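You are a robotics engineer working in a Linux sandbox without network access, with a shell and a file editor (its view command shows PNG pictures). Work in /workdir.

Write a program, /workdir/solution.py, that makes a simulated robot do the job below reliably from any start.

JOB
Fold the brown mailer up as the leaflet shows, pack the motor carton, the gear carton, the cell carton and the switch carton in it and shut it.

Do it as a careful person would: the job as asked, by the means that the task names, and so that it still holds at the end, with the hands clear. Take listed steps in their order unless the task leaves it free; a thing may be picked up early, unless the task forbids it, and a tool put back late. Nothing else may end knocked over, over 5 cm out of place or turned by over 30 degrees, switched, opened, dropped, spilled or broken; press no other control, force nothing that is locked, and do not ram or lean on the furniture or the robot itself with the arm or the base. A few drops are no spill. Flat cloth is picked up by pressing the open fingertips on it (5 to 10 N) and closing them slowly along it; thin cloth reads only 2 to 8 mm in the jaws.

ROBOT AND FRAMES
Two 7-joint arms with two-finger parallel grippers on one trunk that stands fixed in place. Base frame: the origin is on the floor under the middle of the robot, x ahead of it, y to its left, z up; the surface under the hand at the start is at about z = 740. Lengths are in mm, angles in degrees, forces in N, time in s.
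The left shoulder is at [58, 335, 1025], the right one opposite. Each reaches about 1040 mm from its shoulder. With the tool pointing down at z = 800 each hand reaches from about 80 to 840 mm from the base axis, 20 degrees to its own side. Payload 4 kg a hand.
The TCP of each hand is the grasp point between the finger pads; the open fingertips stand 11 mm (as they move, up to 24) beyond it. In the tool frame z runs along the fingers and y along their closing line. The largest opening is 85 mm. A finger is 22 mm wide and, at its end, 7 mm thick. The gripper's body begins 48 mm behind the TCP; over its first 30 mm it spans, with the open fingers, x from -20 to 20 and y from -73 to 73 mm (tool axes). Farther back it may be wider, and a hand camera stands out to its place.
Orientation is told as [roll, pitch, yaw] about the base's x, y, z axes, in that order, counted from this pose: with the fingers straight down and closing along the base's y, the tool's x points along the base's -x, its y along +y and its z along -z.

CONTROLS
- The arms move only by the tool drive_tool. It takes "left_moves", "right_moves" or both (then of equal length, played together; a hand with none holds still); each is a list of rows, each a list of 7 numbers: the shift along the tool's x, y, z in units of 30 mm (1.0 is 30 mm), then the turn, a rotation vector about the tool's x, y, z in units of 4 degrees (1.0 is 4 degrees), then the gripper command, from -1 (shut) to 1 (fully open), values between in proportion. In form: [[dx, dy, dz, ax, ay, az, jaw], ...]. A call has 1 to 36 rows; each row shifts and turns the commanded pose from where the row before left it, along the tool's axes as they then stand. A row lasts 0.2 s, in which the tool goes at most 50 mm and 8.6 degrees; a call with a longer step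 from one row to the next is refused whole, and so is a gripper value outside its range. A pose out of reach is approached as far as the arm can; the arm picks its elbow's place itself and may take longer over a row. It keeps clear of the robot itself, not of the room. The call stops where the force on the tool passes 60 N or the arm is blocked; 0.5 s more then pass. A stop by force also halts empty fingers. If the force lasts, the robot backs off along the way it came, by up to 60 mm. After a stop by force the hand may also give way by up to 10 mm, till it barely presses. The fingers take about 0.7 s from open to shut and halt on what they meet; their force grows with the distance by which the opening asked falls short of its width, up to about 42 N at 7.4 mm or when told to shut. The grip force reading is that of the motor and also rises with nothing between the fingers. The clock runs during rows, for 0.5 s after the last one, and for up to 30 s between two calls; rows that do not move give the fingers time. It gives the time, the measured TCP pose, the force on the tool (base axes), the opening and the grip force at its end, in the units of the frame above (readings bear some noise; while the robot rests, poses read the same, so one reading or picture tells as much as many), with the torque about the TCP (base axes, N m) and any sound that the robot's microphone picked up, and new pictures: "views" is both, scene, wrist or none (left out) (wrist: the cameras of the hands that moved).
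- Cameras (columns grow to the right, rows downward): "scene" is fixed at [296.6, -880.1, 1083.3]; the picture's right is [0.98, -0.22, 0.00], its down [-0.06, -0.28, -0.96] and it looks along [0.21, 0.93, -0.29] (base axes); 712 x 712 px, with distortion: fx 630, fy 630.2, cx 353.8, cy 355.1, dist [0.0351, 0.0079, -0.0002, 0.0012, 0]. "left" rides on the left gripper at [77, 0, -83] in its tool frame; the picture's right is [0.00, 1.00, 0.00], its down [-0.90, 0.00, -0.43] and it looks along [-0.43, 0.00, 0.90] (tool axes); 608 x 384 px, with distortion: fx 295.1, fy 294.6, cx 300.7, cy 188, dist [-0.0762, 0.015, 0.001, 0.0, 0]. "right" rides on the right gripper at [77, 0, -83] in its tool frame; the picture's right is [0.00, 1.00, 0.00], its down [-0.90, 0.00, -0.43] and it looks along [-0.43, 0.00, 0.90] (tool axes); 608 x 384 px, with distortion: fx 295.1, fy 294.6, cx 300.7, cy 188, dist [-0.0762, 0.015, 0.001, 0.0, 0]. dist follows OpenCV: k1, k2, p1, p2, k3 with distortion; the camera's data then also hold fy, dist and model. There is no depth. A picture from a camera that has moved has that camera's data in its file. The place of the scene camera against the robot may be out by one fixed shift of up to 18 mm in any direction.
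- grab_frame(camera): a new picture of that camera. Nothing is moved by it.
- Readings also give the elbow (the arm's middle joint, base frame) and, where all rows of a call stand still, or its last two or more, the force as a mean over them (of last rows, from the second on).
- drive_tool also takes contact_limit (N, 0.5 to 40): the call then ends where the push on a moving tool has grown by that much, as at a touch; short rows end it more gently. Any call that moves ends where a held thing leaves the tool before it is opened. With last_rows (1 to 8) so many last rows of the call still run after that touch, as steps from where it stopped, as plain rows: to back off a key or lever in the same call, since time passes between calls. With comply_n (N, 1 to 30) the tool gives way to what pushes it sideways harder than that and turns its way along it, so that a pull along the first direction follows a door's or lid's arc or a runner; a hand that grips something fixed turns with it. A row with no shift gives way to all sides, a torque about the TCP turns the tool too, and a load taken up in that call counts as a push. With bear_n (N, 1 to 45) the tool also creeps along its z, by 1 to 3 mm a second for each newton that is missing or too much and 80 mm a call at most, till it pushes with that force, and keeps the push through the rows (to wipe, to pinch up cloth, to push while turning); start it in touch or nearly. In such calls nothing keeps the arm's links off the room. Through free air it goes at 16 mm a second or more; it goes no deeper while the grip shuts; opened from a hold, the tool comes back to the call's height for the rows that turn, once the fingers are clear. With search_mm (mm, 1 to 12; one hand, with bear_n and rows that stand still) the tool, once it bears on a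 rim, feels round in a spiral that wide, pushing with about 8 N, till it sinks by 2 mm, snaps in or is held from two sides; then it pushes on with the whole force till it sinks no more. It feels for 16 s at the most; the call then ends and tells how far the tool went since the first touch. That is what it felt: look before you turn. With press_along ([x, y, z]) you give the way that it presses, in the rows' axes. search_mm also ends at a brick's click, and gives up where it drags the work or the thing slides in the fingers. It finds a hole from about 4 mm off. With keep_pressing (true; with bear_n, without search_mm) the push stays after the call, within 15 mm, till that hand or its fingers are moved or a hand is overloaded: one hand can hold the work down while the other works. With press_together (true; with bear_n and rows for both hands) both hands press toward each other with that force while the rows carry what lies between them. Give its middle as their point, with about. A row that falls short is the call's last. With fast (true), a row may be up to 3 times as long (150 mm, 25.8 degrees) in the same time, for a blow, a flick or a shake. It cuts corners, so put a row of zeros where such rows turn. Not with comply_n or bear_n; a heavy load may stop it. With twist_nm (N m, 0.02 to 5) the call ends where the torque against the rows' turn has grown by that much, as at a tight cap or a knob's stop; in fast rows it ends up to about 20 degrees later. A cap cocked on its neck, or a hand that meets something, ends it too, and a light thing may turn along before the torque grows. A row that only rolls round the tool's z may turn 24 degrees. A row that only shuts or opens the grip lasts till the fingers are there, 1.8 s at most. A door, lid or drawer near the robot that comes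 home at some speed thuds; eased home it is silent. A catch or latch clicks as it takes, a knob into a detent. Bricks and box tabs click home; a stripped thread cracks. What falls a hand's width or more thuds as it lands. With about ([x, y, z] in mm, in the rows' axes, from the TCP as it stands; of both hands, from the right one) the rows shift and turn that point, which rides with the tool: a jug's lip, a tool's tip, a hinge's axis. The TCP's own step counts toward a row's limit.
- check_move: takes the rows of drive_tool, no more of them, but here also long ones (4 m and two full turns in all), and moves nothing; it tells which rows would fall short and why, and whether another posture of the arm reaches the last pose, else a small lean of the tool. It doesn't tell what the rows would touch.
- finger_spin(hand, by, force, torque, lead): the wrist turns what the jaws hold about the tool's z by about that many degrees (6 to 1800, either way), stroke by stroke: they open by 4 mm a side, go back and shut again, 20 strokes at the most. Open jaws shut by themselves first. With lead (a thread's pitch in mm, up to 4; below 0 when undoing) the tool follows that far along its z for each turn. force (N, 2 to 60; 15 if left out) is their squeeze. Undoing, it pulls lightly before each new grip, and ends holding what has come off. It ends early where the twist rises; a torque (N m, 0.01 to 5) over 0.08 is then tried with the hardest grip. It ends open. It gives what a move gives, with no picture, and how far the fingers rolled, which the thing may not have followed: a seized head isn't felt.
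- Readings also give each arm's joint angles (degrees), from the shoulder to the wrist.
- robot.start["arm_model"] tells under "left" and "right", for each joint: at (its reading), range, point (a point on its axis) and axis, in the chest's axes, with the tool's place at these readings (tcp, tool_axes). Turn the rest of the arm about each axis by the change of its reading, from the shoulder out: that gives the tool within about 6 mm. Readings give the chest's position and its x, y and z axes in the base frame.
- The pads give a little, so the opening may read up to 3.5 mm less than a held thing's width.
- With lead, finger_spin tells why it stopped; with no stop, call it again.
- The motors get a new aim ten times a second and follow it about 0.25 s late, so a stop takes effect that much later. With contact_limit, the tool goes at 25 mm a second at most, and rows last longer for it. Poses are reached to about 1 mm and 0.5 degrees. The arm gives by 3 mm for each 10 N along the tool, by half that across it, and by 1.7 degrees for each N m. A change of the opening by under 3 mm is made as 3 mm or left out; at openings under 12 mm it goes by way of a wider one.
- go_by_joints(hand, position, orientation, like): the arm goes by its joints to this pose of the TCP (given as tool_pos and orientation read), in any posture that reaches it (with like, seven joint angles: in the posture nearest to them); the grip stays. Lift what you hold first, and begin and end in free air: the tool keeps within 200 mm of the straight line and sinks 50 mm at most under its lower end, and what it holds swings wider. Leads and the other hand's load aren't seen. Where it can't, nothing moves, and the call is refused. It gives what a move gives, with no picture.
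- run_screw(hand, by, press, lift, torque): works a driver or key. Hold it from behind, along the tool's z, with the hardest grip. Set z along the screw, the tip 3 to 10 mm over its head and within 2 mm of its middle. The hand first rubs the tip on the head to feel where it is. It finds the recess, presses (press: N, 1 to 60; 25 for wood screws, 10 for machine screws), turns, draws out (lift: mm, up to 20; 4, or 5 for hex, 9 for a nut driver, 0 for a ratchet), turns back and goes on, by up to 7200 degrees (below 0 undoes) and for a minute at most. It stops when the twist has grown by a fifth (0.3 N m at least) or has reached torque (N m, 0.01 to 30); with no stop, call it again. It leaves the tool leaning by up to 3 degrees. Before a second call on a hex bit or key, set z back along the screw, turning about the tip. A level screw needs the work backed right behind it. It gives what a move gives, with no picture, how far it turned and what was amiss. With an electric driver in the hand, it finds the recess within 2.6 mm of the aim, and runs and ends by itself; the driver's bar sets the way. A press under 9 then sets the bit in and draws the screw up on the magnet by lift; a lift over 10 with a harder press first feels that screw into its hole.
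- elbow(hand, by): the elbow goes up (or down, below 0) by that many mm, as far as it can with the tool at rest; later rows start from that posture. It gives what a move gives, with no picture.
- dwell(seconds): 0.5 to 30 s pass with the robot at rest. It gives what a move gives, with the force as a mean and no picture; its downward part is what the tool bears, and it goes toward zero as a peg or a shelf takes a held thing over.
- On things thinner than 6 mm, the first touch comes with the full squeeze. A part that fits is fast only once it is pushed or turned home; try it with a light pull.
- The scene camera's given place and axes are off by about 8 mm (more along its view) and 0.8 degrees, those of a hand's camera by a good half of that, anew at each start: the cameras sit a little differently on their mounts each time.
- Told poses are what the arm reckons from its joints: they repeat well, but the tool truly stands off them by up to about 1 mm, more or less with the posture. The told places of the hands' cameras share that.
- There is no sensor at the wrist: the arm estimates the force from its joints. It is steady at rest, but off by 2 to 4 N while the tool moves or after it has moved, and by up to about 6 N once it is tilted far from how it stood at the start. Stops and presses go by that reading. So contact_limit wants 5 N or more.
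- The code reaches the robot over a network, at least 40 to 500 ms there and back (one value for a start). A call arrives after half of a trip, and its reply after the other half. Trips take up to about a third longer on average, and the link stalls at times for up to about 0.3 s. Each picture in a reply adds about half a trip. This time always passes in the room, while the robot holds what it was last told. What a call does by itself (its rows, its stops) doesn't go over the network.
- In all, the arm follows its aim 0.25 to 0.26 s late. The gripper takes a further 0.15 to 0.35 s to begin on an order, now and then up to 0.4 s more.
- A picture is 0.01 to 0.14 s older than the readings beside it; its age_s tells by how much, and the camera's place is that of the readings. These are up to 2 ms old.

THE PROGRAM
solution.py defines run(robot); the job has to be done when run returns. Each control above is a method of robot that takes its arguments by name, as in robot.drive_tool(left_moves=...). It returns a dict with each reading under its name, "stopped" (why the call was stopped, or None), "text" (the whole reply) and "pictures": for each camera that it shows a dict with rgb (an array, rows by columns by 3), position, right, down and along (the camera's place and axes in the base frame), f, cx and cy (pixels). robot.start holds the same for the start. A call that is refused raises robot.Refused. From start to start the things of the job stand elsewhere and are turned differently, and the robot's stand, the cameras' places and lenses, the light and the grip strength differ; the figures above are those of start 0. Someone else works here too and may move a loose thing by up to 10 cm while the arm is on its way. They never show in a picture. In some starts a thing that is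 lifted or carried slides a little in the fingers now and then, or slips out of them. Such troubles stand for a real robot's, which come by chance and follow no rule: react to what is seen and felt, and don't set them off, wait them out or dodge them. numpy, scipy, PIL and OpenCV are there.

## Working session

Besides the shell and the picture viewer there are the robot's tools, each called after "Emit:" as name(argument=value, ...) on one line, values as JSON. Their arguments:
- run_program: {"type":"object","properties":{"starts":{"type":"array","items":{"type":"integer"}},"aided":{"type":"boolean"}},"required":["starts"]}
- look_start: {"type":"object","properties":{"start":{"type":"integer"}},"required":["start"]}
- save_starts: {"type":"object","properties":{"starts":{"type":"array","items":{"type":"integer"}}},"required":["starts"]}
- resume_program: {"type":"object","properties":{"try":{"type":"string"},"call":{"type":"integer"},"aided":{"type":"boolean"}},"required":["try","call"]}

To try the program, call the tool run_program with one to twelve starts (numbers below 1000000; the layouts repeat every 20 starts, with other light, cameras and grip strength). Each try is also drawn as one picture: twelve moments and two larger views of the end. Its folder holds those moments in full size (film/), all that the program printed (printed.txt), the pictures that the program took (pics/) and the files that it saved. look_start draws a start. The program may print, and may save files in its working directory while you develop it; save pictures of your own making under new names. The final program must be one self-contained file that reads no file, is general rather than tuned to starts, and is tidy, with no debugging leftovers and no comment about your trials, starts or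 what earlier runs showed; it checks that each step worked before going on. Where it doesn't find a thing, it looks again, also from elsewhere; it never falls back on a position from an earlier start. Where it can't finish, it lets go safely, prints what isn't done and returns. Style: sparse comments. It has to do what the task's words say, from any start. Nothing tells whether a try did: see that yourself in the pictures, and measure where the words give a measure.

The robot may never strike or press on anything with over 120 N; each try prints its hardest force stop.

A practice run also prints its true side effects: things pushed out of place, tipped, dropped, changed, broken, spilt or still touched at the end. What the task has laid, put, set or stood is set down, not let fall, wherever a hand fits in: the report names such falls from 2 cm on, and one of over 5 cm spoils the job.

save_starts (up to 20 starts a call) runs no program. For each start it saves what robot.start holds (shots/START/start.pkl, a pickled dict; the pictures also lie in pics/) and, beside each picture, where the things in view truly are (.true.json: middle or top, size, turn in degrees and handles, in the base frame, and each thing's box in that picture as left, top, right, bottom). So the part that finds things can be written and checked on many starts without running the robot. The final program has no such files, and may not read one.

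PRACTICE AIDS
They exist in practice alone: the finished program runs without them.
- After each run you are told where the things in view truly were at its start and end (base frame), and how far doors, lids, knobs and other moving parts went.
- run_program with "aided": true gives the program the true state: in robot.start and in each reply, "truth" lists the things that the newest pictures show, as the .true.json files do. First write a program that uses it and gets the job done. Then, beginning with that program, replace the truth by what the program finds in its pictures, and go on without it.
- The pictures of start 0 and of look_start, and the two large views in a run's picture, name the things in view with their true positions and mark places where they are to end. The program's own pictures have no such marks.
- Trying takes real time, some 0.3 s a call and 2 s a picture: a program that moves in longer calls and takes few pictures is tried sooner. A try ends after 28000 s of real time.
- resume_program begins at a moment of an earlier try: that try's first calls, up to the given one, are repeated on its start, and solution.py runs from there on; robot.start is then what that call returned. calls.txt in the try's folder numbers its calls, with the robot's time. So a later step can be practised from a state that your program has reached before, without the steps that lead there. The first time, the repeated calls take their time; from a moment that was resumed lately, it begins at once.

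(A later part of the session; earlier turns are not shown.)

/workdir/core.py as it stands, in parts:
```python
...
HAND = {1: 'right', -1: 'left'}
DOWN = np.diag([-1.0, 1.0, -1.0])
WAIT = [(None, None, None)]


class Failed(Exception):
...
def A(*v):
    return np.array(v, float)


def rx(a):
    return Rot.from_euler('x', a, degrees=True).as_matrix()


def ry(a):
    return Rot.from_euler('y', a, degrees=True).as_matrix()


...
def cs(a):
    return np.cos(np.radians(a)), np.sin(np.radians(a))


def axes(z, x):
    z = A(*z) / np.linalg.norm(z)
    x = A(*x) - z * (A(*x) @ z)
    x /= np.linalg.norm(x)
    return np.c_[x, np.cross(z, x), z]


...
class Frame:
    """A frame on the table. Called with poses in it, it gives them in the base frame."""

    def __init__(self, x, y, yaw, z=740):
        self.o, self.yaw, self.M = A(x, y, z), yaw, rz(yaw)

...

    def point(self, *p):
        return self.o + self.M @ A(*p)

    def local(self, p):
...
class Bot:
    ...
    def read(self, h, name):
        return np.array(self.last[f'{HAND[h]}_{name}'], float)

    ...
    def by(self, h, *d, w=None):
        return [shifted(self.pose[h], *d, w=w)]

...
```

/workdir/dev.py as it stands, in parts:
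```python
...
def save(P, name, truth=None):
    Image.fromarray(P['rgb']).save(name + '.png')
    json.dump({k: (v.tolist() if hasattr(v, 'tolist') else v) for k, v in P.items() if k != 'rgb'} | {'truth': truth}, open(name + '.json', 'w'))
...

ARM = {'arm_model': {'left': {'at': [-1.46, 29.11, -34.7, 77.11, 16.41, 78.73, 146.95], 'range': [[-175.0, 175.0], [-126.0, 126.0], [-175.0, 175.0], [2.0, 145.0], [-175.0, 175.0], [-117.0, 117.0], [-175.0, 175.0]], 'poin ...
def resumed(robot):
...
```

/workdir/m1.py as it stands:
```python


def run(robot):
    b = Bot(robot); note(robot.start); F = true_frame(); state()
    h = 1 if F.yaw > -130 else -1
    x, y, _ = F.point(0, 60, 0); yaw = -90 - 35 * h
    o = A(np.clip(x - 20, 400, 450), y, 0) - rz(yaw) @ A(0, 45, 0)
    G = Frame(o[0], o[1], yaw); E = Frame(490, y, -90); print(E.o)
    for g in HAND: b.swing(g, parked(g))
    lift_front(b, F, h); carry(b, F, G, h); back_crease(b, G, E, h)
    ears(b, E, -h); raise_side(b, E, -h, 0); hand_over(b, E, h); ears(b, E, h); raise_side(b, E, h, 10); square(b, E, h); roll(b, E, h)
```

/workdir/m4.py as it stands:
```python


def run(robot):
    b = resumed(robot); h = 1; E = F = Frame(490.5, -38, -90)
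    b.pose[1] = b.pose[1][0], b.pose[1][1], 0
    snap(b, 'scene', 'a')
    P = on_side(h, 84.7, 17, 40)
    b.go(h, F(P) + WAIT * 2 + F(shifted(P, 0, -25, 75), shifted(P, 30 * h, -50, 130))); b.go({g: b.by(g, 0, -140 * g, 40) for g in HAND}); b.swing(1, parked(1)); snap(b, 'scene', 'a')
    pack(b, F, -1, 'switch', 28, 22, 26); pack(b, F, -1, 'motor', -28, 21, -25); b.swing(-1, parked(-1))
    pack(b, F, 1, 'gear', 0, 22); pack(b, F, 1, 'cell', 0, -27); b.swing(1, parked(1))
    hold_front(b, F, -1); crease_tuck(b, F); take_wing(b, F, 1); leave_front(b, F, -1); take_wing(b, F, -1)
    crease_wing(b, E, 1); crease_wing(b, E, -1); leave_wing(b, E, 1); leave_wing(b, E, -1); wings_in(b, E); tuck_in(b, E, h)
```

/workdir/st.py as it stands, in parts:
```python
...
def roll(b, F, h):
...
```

View /workdir/w/m.png

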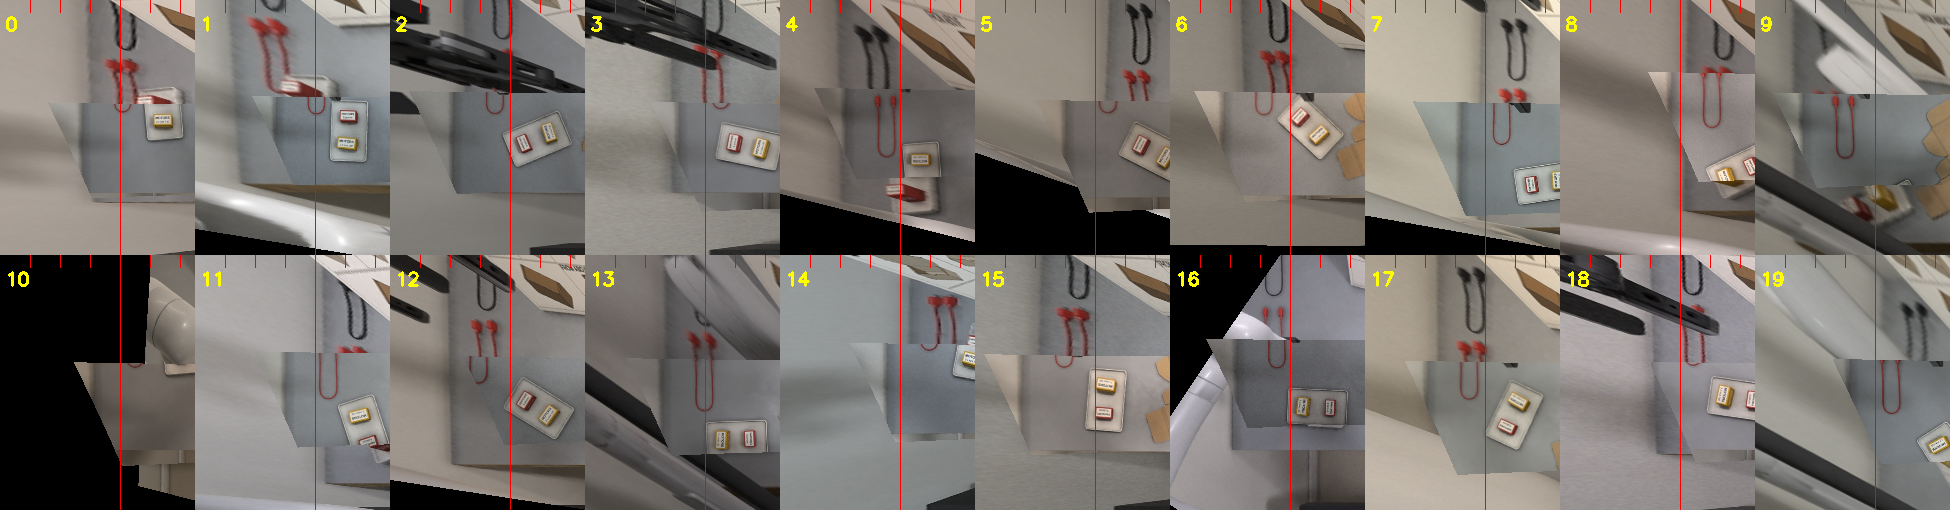

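```bash
cd /workdir; mkdir -p old; cp core.py st.py dev.py m1.py m4.py old/
cat > vis.py <<'E'


# Sight. A shape is a list of convex solids in the mailer's frame: x to its right, y toward its lid.

LID, TUCK = A(0, 56.5, 59.6), A(0, 56.5, 169.3)
CARTONS = dict(switch=(52, 34, 18), motor=(58, 36, 22), gear=(48, 36, 20), cell=(56, 32, 18))
HUES = dict(switch=0, motor=45, gear=135, cell=220)


def panel(outline, *folds):
    X = np.array([(u, v, z) for u, v in outline for z in (0, 2.8)], float)
    for R, u, v in folds:
        X = (X - (u, v, 1.4)) @ R.T + (u, v, 1.4)
    return X


def mirrored(*half):
    return [*half, *[(-u, v) for u, v in half]]


def block(length, width, height):
    return np.array([(u, v, z) for u in (-length / 2, length / 2) for v in (-width / 2, width / 2) for z in (0, height)])


def base_panels(sides=(1, -1)):
    return [panel(mirrored((88.2, -56.5), (88.2, 56.5)))] + [
        panel([(h * u, e * v) for u, v in part for e in (1, -1)]) for h in sides
        for part in (((88.2, 58), (146.2, 58)), ((146.2, 55.5), (210, 52)))]


def wall_panels(e, angle, ears=0):
    fold = rx(e * angle), 0, e * 56.5
    ear = (85, 58.5), (139, 58.5), (139, 98), (112, 112), (85, 113)
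    return [panel(mirrored((85, e * 56.5), (85, e * (114.1 + e * 0.6))), fold)] + [
        panel([(h * u, e * v) for u, v in ear], (ry(-h * ears), h * 85, 0), fold) for h in HAND]


def lid_panels(back, lid=0, wings=0, tuck=0):
    folds = (rx(lid), 0, 114.7), (rx(back), 0, 56.5)
    wing = (77.2, 117), (100, 131), (115, 148), (127, 168), (127, 203), (77.2, 220)
    return [panel(mirrored((77.2, 114.7), (77.2, 224.4)), *folds),
            panel(mirrored((73, 224.4), (73, 258), (68, 270), (56, 275.5)), (rx(tuck), 0, 224.4), *folds)] + [
        panel([(h * u, v) for u, v in wing], (ry(-h * wings), h * 77.2, 0), *folds) for h in HAND]


BLANK = base_panels() + wall_panels(-1, 0) + wall_panels(1, 0) + lid_panels(0)
BOX = [block(179.2, 115.8, 59.5)]


class View:
    """A hand camera's picture. Its error holds what the camera's told place (mm) and axes (degrees) are out by."""

    def __init__(self, picture, error, hands):
        self.picture, self.error, self.rgb = picture, error, picture['rgb']
        self.place = A(*picture['position'])
        self.axes = np.c_[picture['right'], picture['down'], picture['along']]
        self.free = np.ones(self.rgb.shape[:2], np.uint8)
        for p, R, w in hands:
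            balls = [(0, s * (w / 2 + y), z, r) for s in (1, -1) for y, z, r in ((6, 13, 16), (8, -6, 20), (16, -32, 28), (25, -55, 32))]
            for *q, r in balls + [(80, 0, -92, 38)] + [(0, 0, z, 55) for z in range(-90, -340, -40)]:
                depth = (p + R @ q - self.place) @ self.axes[:, 2]
                if depth > r + 5:
                    middle = np.clip(self.project(p + R @ q), -5000, 5000).astype(int)
                    cv2.circle(self.free, middle.tolist(), int(picture['f'] * r / depth), 0, -1)
        logs = np.log(cv2.GaussianBlur(self.rgb.astype(np.float32), (0, 0), 0.7) + 10)
        tint = logs - logs.mean(2, keepdims=True)
        plain = tint[self.free > 0]
        self.tint = tint - np.median(plain[np.ptp(plain, axis=1) <= np.percentile(np.ptp(plain, axis=1), 60)], axis=0)
        self.brown = np.clip((self.tint[..., 0] - self.tint[..., 2]) / 0.6, 0, 1)

    def project(self, X, error=None):
        error = self.error if error is None else error
        d = ((X - self.place) @ self.axes - error[:3]) @ Rot.from_rotvec(error[3:], degrees=True).as_matrix()
        x, y = (d[..., k] / np.maximum(d[..., 2], 5) for k in (0, 1))
        P, r = self.picture, x * x + y * y
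        k1, k2, p1, p2, k3 = P['dist']
        s = 1 + r * (k1 + r * (k2 + r * k3))
        return np.stack([P['f'] * (x * s + 2 * p1 * x * y + p2 * (r + 2 * x * x)) + P['cx'],
                         P['fy'] * (y * s + 2 * p2 * x * y + p1 * (r + 2 * y * y)) + P['cy']], -1)

    def on_plane(self, pixel, z):
        start = self.place + self.axes[:, 2] * 100
        return np.r_[least_squares(lambda xy: self.project(np.r_[xy, z]) - pixel, self.shadow(start, z)).x, z]

    def shadow(self, X, z=TABLE):
        """Where the lines of sight through points meet a level plane."""
        d = X - self.place
        return self.place[:2] + d[..., :2] * (z - self.place[2]) / np.minimum(d[..., 2:], -10)

    def sample(self, image, q):
        q = np.clip(q, -1000, 3000).astype(np.float32)
        return cv2.remap(image, q[..., 0], q[..., 1], cv2.INTER_LINEAR)

    def outline(self, F, shape, unsure=()):
        """Points on the outline of a shape as it would be seen, with outward normals in the picture."""
        hulls = [cv2.convexHull(self.shadow(F.place(X)).astype(np.float32), returnPoints=False)[:, 0] for X in (*shape, *unsure)]
        points, steps = [], []
        for X, hull in zip(shape, hulls):
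            for a, c in zip(X[hull], X[np.roll(hull, -1)]):
                n = int(np.linalg.norm(c - a) / 5)
                points += [a + (c - a) * (k + 0.5) / n for k in range(n)]
                steps += [(c - a) / max(n, 1)] * n
        X = np.array(points)
        q = self.project(F.place(X))
        normal = (self.project(F.place(X + np.array(steps))) - q)[:, ::-1] * (-1, 1)
        normal /= np.linalg.norm(normal, axis=1, keepdims=True) + 1e-9
        free = self.free * 255
        for k, (Y, hull) in enumerate(zip((*shape, *unsure), hulls)):
            corners = np.clip(self.project(F.place(Y[hull])), -5000, 5000).round().astype(np.int32)
            cv2.fillConvexPoly(free, corners, 0)
            if k >= len(shape):
                cv2.polylines(free, [corners], True, 0, 12)
        seen = (self.sample(free, (q + 4 * normal)[None])[0] > 250) & (self.sample(self.free, (q - 4 * normal)[None])[0] > 0)
        return X[seen], q[seen], normal[seen]

    def edges(self, F, shape, unsure, reach):
        """The outline's points that have the card's edge near them, those edges, and how many were looked for."""
        X, q, normal = self.outline(F, shape, unsure)
        if not len(X):
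            return X, q, normal, 0
        t = np.arange(-reach - 2.5, reach + 2.6, 0.25)
        profile = self.sample(self.brown, q[:, None] + t[:, None] * normal[:, None])
        fall = cv2.filter2D(profile, -1, np.r_[np.ones(10), 0, -np.ones(10)][None] / 10)[:, 10:-10]
        best = fall.argmax(1)
        found = (fall.max(1) > 0.35) & (best > 0) & (best < fall.shape[1] - 1)
        return X[found], (q + t[best + 10, None] * normal)[found], normal[found], len(X)


def search(views, F, shape, reach, turn, cell=5):
    """The frame within reach of F in which the shape best covers the brown of the pictures."""
    half, span = 75, int(reach / cell)
    grid = np.arange(-half - span, half + span + 1) * cell
    X = np.stack(np.broadcast_arrays(F.o[0] + grid, F.o[1] + grid[:, None], TABLE), -1)
    maps = [view.sample((view.brown - 0.6) * view.free, view.project(X)) for view in views]
    best = -np.inf, F
    for yaw in F.yaw + np.arange(-turn, turn + 1, 4):
        score = 0
        for view, brown in zip(views, maps):
            mask = np.zeros((2 * half + 1,) * 2, np.float32)
            for Y in shape:
                corners = (view.shadow(Frame(*F.o[:2], yaw).place(Y)) - F.o[:2]) / cell + half
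                cv2.fillConvexPoly(mask, cv2.convexHull((corners * 8).astype(np.int32)), 1, shift=3)
            score = score + cv2.matchTemplate(brown, 2 * mask - cv2.dilate(mask, np.ones((11, 11))), cv2.TM_CCORR)
        _, top, _, at = cv2.minMaxLoc(score)
        if top > best[0]:
            best = top, Frame(*F.o[:2] + (A(*at) - span) * cell, yaw)
    return best[1]


def fit(views, F, shape, unsure=(), calibrate=False):
    """Draws the shape's outline onto the card's edges; gives the frame and the share of the outline that agrees."""
    errors = list({id(view.error): view.error for view in views}.values()) if calibrate else []
    for reach in (12, 8, 4, 3):
        found = [(view, *view.edges(F, shape, unsure, reach)) for view in views]

        def gaps(x):
            G = Frame(F.o[0] + x[0], F.o[1] + x[1], F.yaw + x[2])
            trial = {id(e): x[4 + 6 * k:10 + 6 * k] for k, e in enumerate(errors)}
            return np.concatenate([((view.project(G.place(X), trial.get(id(view.error))) - q) * normal).sum(1) + x[3]
                                   for view, X, q, normal, _ in found])

        start = np.concatenate([np.zeros(4), *errors])
        spread = np.r_[30, 30, 10, 1, [4, 4, 4, 0.5, 0.5, 0.5] * len(errors)]
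        x = least_squares(lambda x: np.r_[np.arcsinh(gaps(x) * 3 / reach) * reach / 3, x / spread], start, x_scale=spread).x
        agree = (np.abs(gaps(x)) < 1.5).sum() / max(sum(row[-1] for row in found), 30)
        F = Frame(F.o[0] + x[0], F.o[1] + x[1], F.yaw + x[2])
        for k, e in enumerate(errors):
            e[:] = x[4 + 6 * k:10 + 6 * k]
    return F, agree


def find_carton(view, name, floors=(TABLE + 3,)):
    """The frame (x along its length), the size as it lies and the misfit of the best blob of the carton's colour."""
    r, g, b = np.moveaxis(view.tint, -1, 0)
    x, y = r - (g + b) / 2, (g - b) * 0.866
    off = np.abs((np.degrees(np.arctan2(y, x)) - HUES[name] + 180) % 360 - 180)
    mask = ((off < 22) & (np.hypot(x, y) > 0.45)).astype(np.uint8)
    ways = np.array([cs(a) for a in range(0, 360, 15)])
    best = None
    for contour in cv2.findContours(cv2.morphologyEx(mask, cv2.MORPH_CLOSE, np.ones((3, 3))), cv2.RETR_EXTERNAL, cv2.CHAIN_APPROX_SIMPLE)[0]:
        hull = cv2.convexHull(contour)[:, 0]
        if cv2.contourArea(hull) < 200:
            continue
        middle = view.on_plane(hull.mean(0), TABLE + 14)
        scale = (middle - view.place) @ view.axes[:, 2] / view.picture['f']
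        if not 1000 < cv2.contourArea(hull) * scale ** 2 < 6000:
            continue
        extent = (hull @ ways.T).max(0)
        size = CARTONS[name]
        gaps = lambda x: ((view.project(Frame(*x[:3], floors[0]).place(block(*size))) @ ways.T).max(0) - extent + x[3]) * scale
        x = least_squares(gaps, min(([*middle[:2], yaw, 0] for yaw in range(0, 180, 15)), key=lambda x: np.var(gaps(x))), loss='soft_l1').x
        misfit = np.sqrt(np.mean(gaps(x) ** 2)) + max(abs(x[3]) - 1.5, 0) * scale
        if best is None or misfit < best[2]:
            best = Frame(*x[:3], floors[0]), size, misfit
    return best
E
python3 - <<'E'
s=open('core.py').read()
s=s.replace("WAIT = [(None, None, None)]\n","WAIT = [(None, None, None)]\nTABLE = 740\n").replace("yaw, z=740)","yaw, z=TABLE)")
s=s.replace('''    def point(self, *p):
        return self.o + self.M @ A(*p)
''','''    def place(self, p):
        return self.o + np.asarray(p) @ self.M.T
''')
open('core.py','w').write(s)
E
cat > w/tv0.py <<'E'
import pickle,sys,time
exec(open('core.py').read()+open('vis.py').read())
L=pickle.load(open('w/lay.pkl','rb'))
np.set_printoptions(precision=1,suppress=True,linewidth=200)
for n in range(20):
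    S=pickle.load(open(f'shots/{n}/start.pkl','rb'))
    hands=[(A(*S[k+'_tool_pos']),DOWN,85) for k in('left','right')]
    V=[View(S['pictures'][k],np.zeros(6),hands) for k in('left','right')]
    t=time.time(); F=search(V,Frame(480,0,-90),BLANK,280,180); t1=time.time(); G,ag=fit(V,F,BLANK,calibrate=True); m=L[n]['brown mailer']
    print(n,F.o[:2]-m['centre'][:2],round((F.yaw-m['yaw']+180)%360-180),G.o[:2]-m['centre'][:2],round((G.yaw-m['yaw']+180)%360-180,1),round(ag,2),round(t1-t,1),round(time.time()-t1,1),end=' | ')
    for name in CARTONS:
        r=find_carton(V[name in('gear','cell')],name); c=L[n].get(name+' carton')
        print(name[0],None if r is None else (np.round(r[0].o[:2]-c['centre'][:2]).tolist(),round((r[0].yaw-c['yaw']+90)%180-90),round(float(r[2]),1)),end=' ')
    print()
E
python3 w/tv0.py
```

```text
0 [-4.  4.] 0 [-3.8 -3.4] 0.0 0.82 0.4 0.1 | s ([-8.0, -5.0], 3, 6.3) m ([-4.0, -3.0], 0, 1.0) g None c None 
1 [-2. -3.] 1 [-5.7 -1.5] -0.4 0.87 0.4 0.1 | s ([-6.0, -7.0], 1, 1.7) m ([-4.0, -7.0], 0, 1.1) g None c None 
2 [-2. -4.] 1 [-3.3 -2.4] -0.5 0.84 0.4 0.1 | s ([-1.0, -0.0], -3, 0.9) m ([-1.0, -1.0], -1, 0.9) g None c None 
3 [12. -4.] -1 [ 4.  -3.5] -0.3 0.9 0.4 0.1 | s ([3.0, -3.0], -1, 5.5) m ([4.0, -1.0], 0, 0.7) g None c None 
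4 [-2.  4.] -2 [1.5 1.1] -0.6 0.84 0.4 0.1 | s None m ([5.0, -0.0], -1, 0.8) g None c None 
5 [1. 4.] -2 [-2.5  1.6] -0.2 0.88 0.4 0.1 | s ([-8.0, 1.0], -17, 6.4) m ([-3.0, 1.0], 0, 0.8) g None c None 
6 [1. 7.] -1 [-0.1 -1. ] -0.3 0.87 0.4 0.1 | s None m ([-3.0, -1.0], -13, 4.3) g None c ([-2.0, 6.0], 10, 8.2) 
7 [-10.   1.] 0 [-4.6  4.9] 0.2 0.91 0.4 0.1 | s ([-3.0, 7.0], 0, 0.6) m ([-4.0, 5.0], -1, 0.5) g None c None 
8 [0. 0.] -1 [ 2.2 -2.6] -0.4 0.88 0.4 0.1 | s ([4.0, -3.0], -1, 1.1) m ([597.0, -426.0], 27, 6.2) g None c None 
9 [-8.  5.] 1 [-6.9 -1.4] 0.2 0.87 0.4 0.1 | s None m ([463.0, -200.0], 24, 6.2) g None c ([-9.0, -4.0], 6, 6.7) 
10 [ 4. -2.] 2 [-0.2  3.8] 0.5 0.86 0.4 0.1 | s ([-4.0, 0.0], -12, 6.3) m ([0.0, 4.0], -1, 0.5) g None c None 
11 [1. 2.] 0 [-0.5  2.3] 0.1 0.86 0.4 0.1 | s ([2.0, 5.0], -17, 5.2) m ([0.0, 8.0], 0, 0.4) g None c None 
12 [-3.  5.] -1 [-1.8  0.2] 0.5 0.88 0.4 0.1 | s ([-2.0, 0.0], 0, 1.4) m ([-2.0, 1.0], 0, 0.6) g None c None 
13 [-2.  6.] -1 [ 2.7 -0.1] 0.3 0.92 0.4 0.1 | s ([4.0, 1.0], 0, 0.5) m ([3.0, -0.0], 1, 0.7) g None c None 
14 [ 2. -2.] 1 [ 1.1 -2.9] -0.2 0.87 0.4 0.1 | s ([4.0, -4.0], 2, 4.9) m ([5.0, -1.0], 0, 0.6) g None c None 
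15 [-1. -4.] 2 [-4.8 -1.1] 0.4 0.85 0.4 0.1 | s ([-3.0, 1.0], 1, 0.5) m ([-3.0, 1.0], 0, 0.5) g None c None 
16 [-6.  0.] -1 [ 0.5 -4.4] -0.1 0.88 0.4 0.1 | s ([1.0, -4.0], 0, 0.3) m ([1.0, -4.0], 0, 0.5) g None c ([1.0, -9.0], 0, 1.5) 
17 [-7.  4.] 0 [-4.  -3.3] 0.3 0.87 0.4 0.1 | s ([-6.0, -2.0], -2, 4.0) m ([-4.0, -2.0], 0, 2.2) g None c None 
18 [ 5. -6.] -1 [ 0.7 -1. ] -1.0 0.86 0.4 0.1 | s ([5.0, 0.0], -1, 0.6) m ([5.0, 1.0], 0, 0.5) g None c None 
19 [-1. -2.] 2 [-6. -5.] 0.6 0.89 0.4 0.1 | s None m ([-8.0, -2.0], 0, 0.4) g None c None 
```

```bash
cd /workdir; cat > w/tv1.py <<'E'
import pickle,sys,time
exec(open('core.py').read()+open('vis.py').read())
L=pickle.load(open('w/lay.pkl','rb')); from PIL import Image
np.set_printoptions(precision=2,suppress=True,linewidth=200)
res={k:[] for k in list(CARTONS)+['card']}; crops=[]
for n in range(20):
    S=pickle.load(open(f'shots/{n}/start.pkl','rb'))
    hands=[(A(*S[k+'_tool_pos']),DOWN,85) for k in('left','right')]
    V=[View(S['pictures'][k],np.zeros(6),hands) for k in('left','right')]
    for name in res:
        v=V[name in('gear','cell')]; c=L[n].get(name+' carton',L[n]['brown mailer']); q=v.project(A(*c['centre'])).astype(int)
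        if not(30<q[0]<578 and 30<q[1]<230): continue
        t=v.tint[q[1]-28:q[1]+28,q[0]-28:q[0]+28].reshape(-1,3); r,g,b=t.T; x,y=r-(g+b)/2,(g-b)*.866; s=np.hypot(x,y); k=s>np.percentile(s,88)
        res[name].append((np.degrees(np.arctan2(y[k].mean(),x[k].mean())),s[k].mean()))
        if name!='card' and n<12: crops.append(cv2.resize(v.rgb[q[1]-30:q[1]+30,q[0]-30:q[0]+30],None,fx=2,fy=2))
for k,v in res.items(): v=np.array(v); print(k,v[:,0].round(),v[:,1])
crops+= [crops[0]*0]*(-len(crops)%12)
Image.fromarray(np.vstack([np.hstack(crops[i:i+12]) for i in range(0,len(crops),12)])).save('w/m.png')
E
python3 w/tv1.py
```

```text
switch [7. 7. 7. 9. 9. 7. 8. 7. 7. 7. 6. 8. 7.] [0.73 0.67 0.64 0.59 0.52 0.67 0.71 0.77 0.68 0.64 0.71 0.57 0.67]
motor [48. 48. 46. 47. 47. 46. 44. 47. 47. 47. 48. 48. 46. 48. 46. 48. 49.] [0.92 1.08 0.78 0.86 0.95 0.79 0.74 0.81 0.95 1.   1.07 0.96 0.87 1.13 0.77 1.05 1.09]
gear [129. 132. 132. 129. 130. 127. 125. 128. 120. 134. 126. 129. 125. 126. 135. 127.] [0.32 0.36 0.33 0.31 0.38 0.34 0.27 0.37 0.22 0.31 0.3  0.32 0.26 0.3  0.39 0.37]
cell [-143. -144. -145. -142. -143. -143. -143. -144. -140. -144. -143. -142. -141. -145. -143. -143. -142.] [0.43 0.45 0.54 0.44 0.46 0.51 0.48 0.51 0.32 0.46 0.39 0.41 0.36 0.45 0.49 0.47 0.32]
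card [36. 37. 37. 36. 36. 36. 38. 37. 36. 36. 37. 38. 37. 37. 38. 38. 36.] [0.42 0.41 0.41 0.43 0.42 0.44 0.39 0.4  0.41 0.42 0.38 0.4  0.4  0.41 0.39 0.4  0.41]
```

View /workdir/w/m.png

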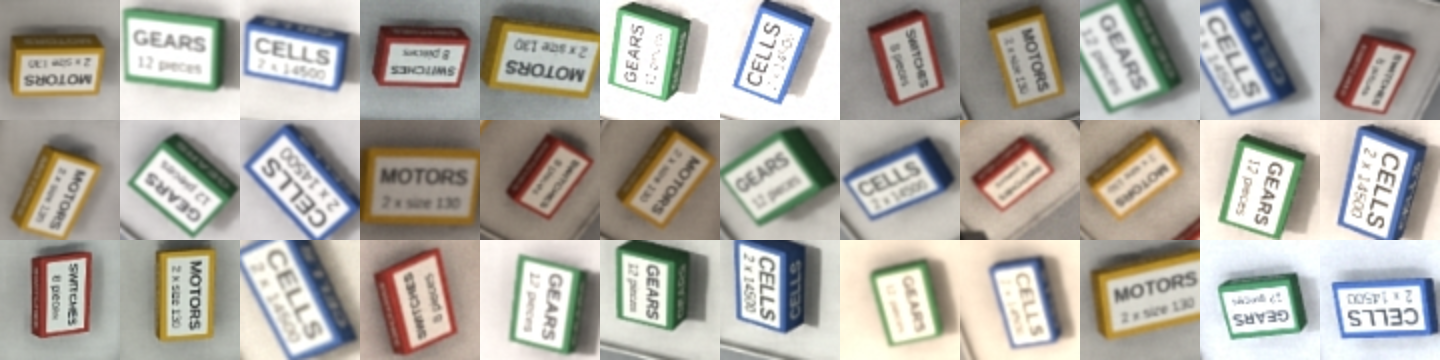

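```bash
cd /workdir; python3 - <<'E'
s=open('vis.py').read()
s=s.replace("HUES = dict(switch=0, motor=45, gear=135, cell=220)","COLOURS = dict(switch=(5, 0.62), motor=(50, 1.0), gear=(128, 0.3), cell=(217, 0.44))  # hue, strength")
i=s.index("def find_carton")
s=s[:i]+'''def blobs(view, name):
    """Convex outlines of the patches that have a carton's colour."""
    hue, strength = COLOURS[name]
    r, g, b = np.moveaxis(view.tint, -1, 0)
    colour = (r - (g + b) / 2 + 0.866j * (g - b)) * np.exp(-1j * np.radians(hue))
    for level in (0.25, 0.38, 0.52, 0.65):
        mask = (colour.real - 0.8 * np.abs(colour.imag) > level * strength) & (np.abs(np.angle(colour)) < (0.33 if hue < 90 else 0.6))
        mask = cv2.morphologyEx(mask.astype(np.uint8), cv2.MORPH_CLOSE, np.ones((3, 3)))
        for contour in cv2.findContours(mask, cv2.RETR_EXTERNAL, cv2.CHAIN_APPROX_SIMPLE)[0]:
            hull = cv2.convexHull(contour)[:, 0]
            if cv2.contourArea(hull) > 150:
                yield hull


def find_carton(view, name, size=None, foot=TABLE + 4):
    """The frame (x along its length) and the misfit in mm of the patch that looks most like the carton."""
    ways, corners = np.array([cs(a) for a in range(0, 360, 15)]), block(*size or CARTONS[name])
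    best = None, np.inf
    for hull in blobs(view, name):
        middle = view.on_plane(hull.mean(0), foot + 10)
        scale = (middle - view.place) @ view.axes[:, 2] / view.picture['f']
        if not 600 < cv2.contourArea(hull) * scale ** 2 < 7000:
            continue
        extent = (hull @ ways.T).max(0)
        gaps = lambda x: ((view.project(Frame(*x[:3], foot).place(corners)) @ ways.T).max(0) - extent + x[3]) * scale
        start = min(([*middle[:2], yaw, 0] for yaw in range(0, 180, 15)), key=lambda x: np.var(gaps(x)))
        x = least_squares(gaps, start, loss='soft_l1', max_nfev=15).x
        misfit = np.sqrt(np.mean(gaps(x) ** 2)) + max(abs(x[3]) - 1.5, 0) * scale
        if misfit < best[1]:
            best = Frame(*x[:3], foot), misfit
    return best
'''
open('vis.py','w').write(s)
s=open('w/tv0.py').read()
s=s.replace("None if r is None else","None if r[0] is None else").replace("r[2]","r[1]").replace("print(n,F.o[:2]-m['centre'][:2],round((F.yaw-m['yaw']+180)%360-180),G.o[:2]-m['centre'][:2],round((G.yaw-m['yaw']+180)%360-180,1),round(ag,2),round(t1-t,1),round(time.time()-t1,1),end=' | ')","print(n,end=' ')").replace("t=time.time(); F=search(V,Frame(480,0,-90),BLANK,280,180); t1=time.time(); G,ag=fit(V,F,BLANK,calibrate=True); ","")
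open('w/tv2.py','w').write(s)
E
time python3 w/tv2.py | sed 's/\.0\b//g'
```

```text
0 s ([1, -5], -1, 0.6) m ([3, -5], 0, 0.7) g ([-6, -3], 0, 0.3) c ([-4, -3], 0, 0.4) 
1 s ([-4, -1], 0, 0.3) m ([-2, -1], 1, 0.5) g ([-6, -7], 0, 0.4) c ([-6, -6], 1, 0.5) 
2 s ([-3, 3], -2, 0.5) m ([-3, 3], -1, 0.8) g ([-4, -9], 0, 0.6) c ([-4, -13], 0, 0.6) 
3 s ([10, -4], 1, 0.5) m ([10, -4], 1, 0.6) g ([3, -0], 1, 0.5) c ([2, 1], -1, 0.6) 
4 s None m ([3, -2], -1, 0.5) g ([476, 26], -43, 9.8) c ([452, -149], 74, 5.6) 
5 s ([-3, 4], 1, 0.8) m ([-3, 2], 0, 0.7) g ([-3, -1], 2, 0.6) c ([-2, -1], -1, 0.7) 
6 s ([-7, -9], -1, 1.1) m ([-5, -7], -1, 1.3) g ([4, -0], 0, 0.5) c ([2, -1], 0, 0.4) 
7 s ([-4, -1], 0, 0.4) m ([-5, 1], -1, 0.5) g ([-1, -4], -1, 4.5) c ([-2, -3], 1, 0.6) 
8 s ([1, -3], -1, 0.4) m ([586, -428], 26, 5.1) g ([3, 3], 2, 0.5) c ([3, 3], -1, 1) 
9 s None m ([447, -190], 31, 5.2) g ([-12, -3], 0, 0.4) c ([-13, -4], 0, 0.3) 
10 s ([1, -1], -5, 1.8) m ([2, 1], -1, 0.5) g ([1, 3], 0, 0.7) c ([1, 2], 1, 0.7) 
11 s ([-1, 3], -17, 4.3) m ([-4, 5], 0, 0.4) g ([4, 1], -2, 0.4) c ([3, 2], 0, 0.5) 
12 s ([-2, 5], 0, 0.5) m ([-2, 5], 0, 0.5) g ([-1, -1], -1, 0.5) c ([-1, -1], 1, 0.7) 
13 s ([7, 4], 1, 0.4) m ([7, 3], 1, 0.4) g ([5, 4], 0, 0.9) c ([4, 4], 0, 0.7) 
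14 s ([8, 2], 0, 0.5) m ([7, 2], 0, 0.6) g ([-7, -9], 0, 0.7) c ([-8, -8], -2, 0.4) 
15 s ([-1, 4], 0, 0.4) m ([-1, 3], 0, 0.5) g ([-4, -6], 0, 0.6) c ([-4, -7], 0, 0.7) 
16 s ([4, -2], 0, 0.3) m ([3, -5], 1, 0.8) g ([-7, -5], 0, 0.3) c ([-6, -5], -1, 0.5) 
17 s ([-6, 3], -3, 0.9) m ([-5, 3], -1, 1.1) g ([-2, -3], 1, 0.4) c ([-2, -2], -1, 0.5) 
18 s ([5, 3], 0, 0.4) m ([5, 5], 1, 0.5) g ([-5, -6], 3, 1.7) c ([-3, -4], -1, 1.4) 
19 s None m ([-1, -4], 0, 0.5) g ([15, -3], -71, 12.2) c ([3, -0], -3, 4.4) 
real	0m5.465s
user	0m5.555s
sys	0m0.136s
```

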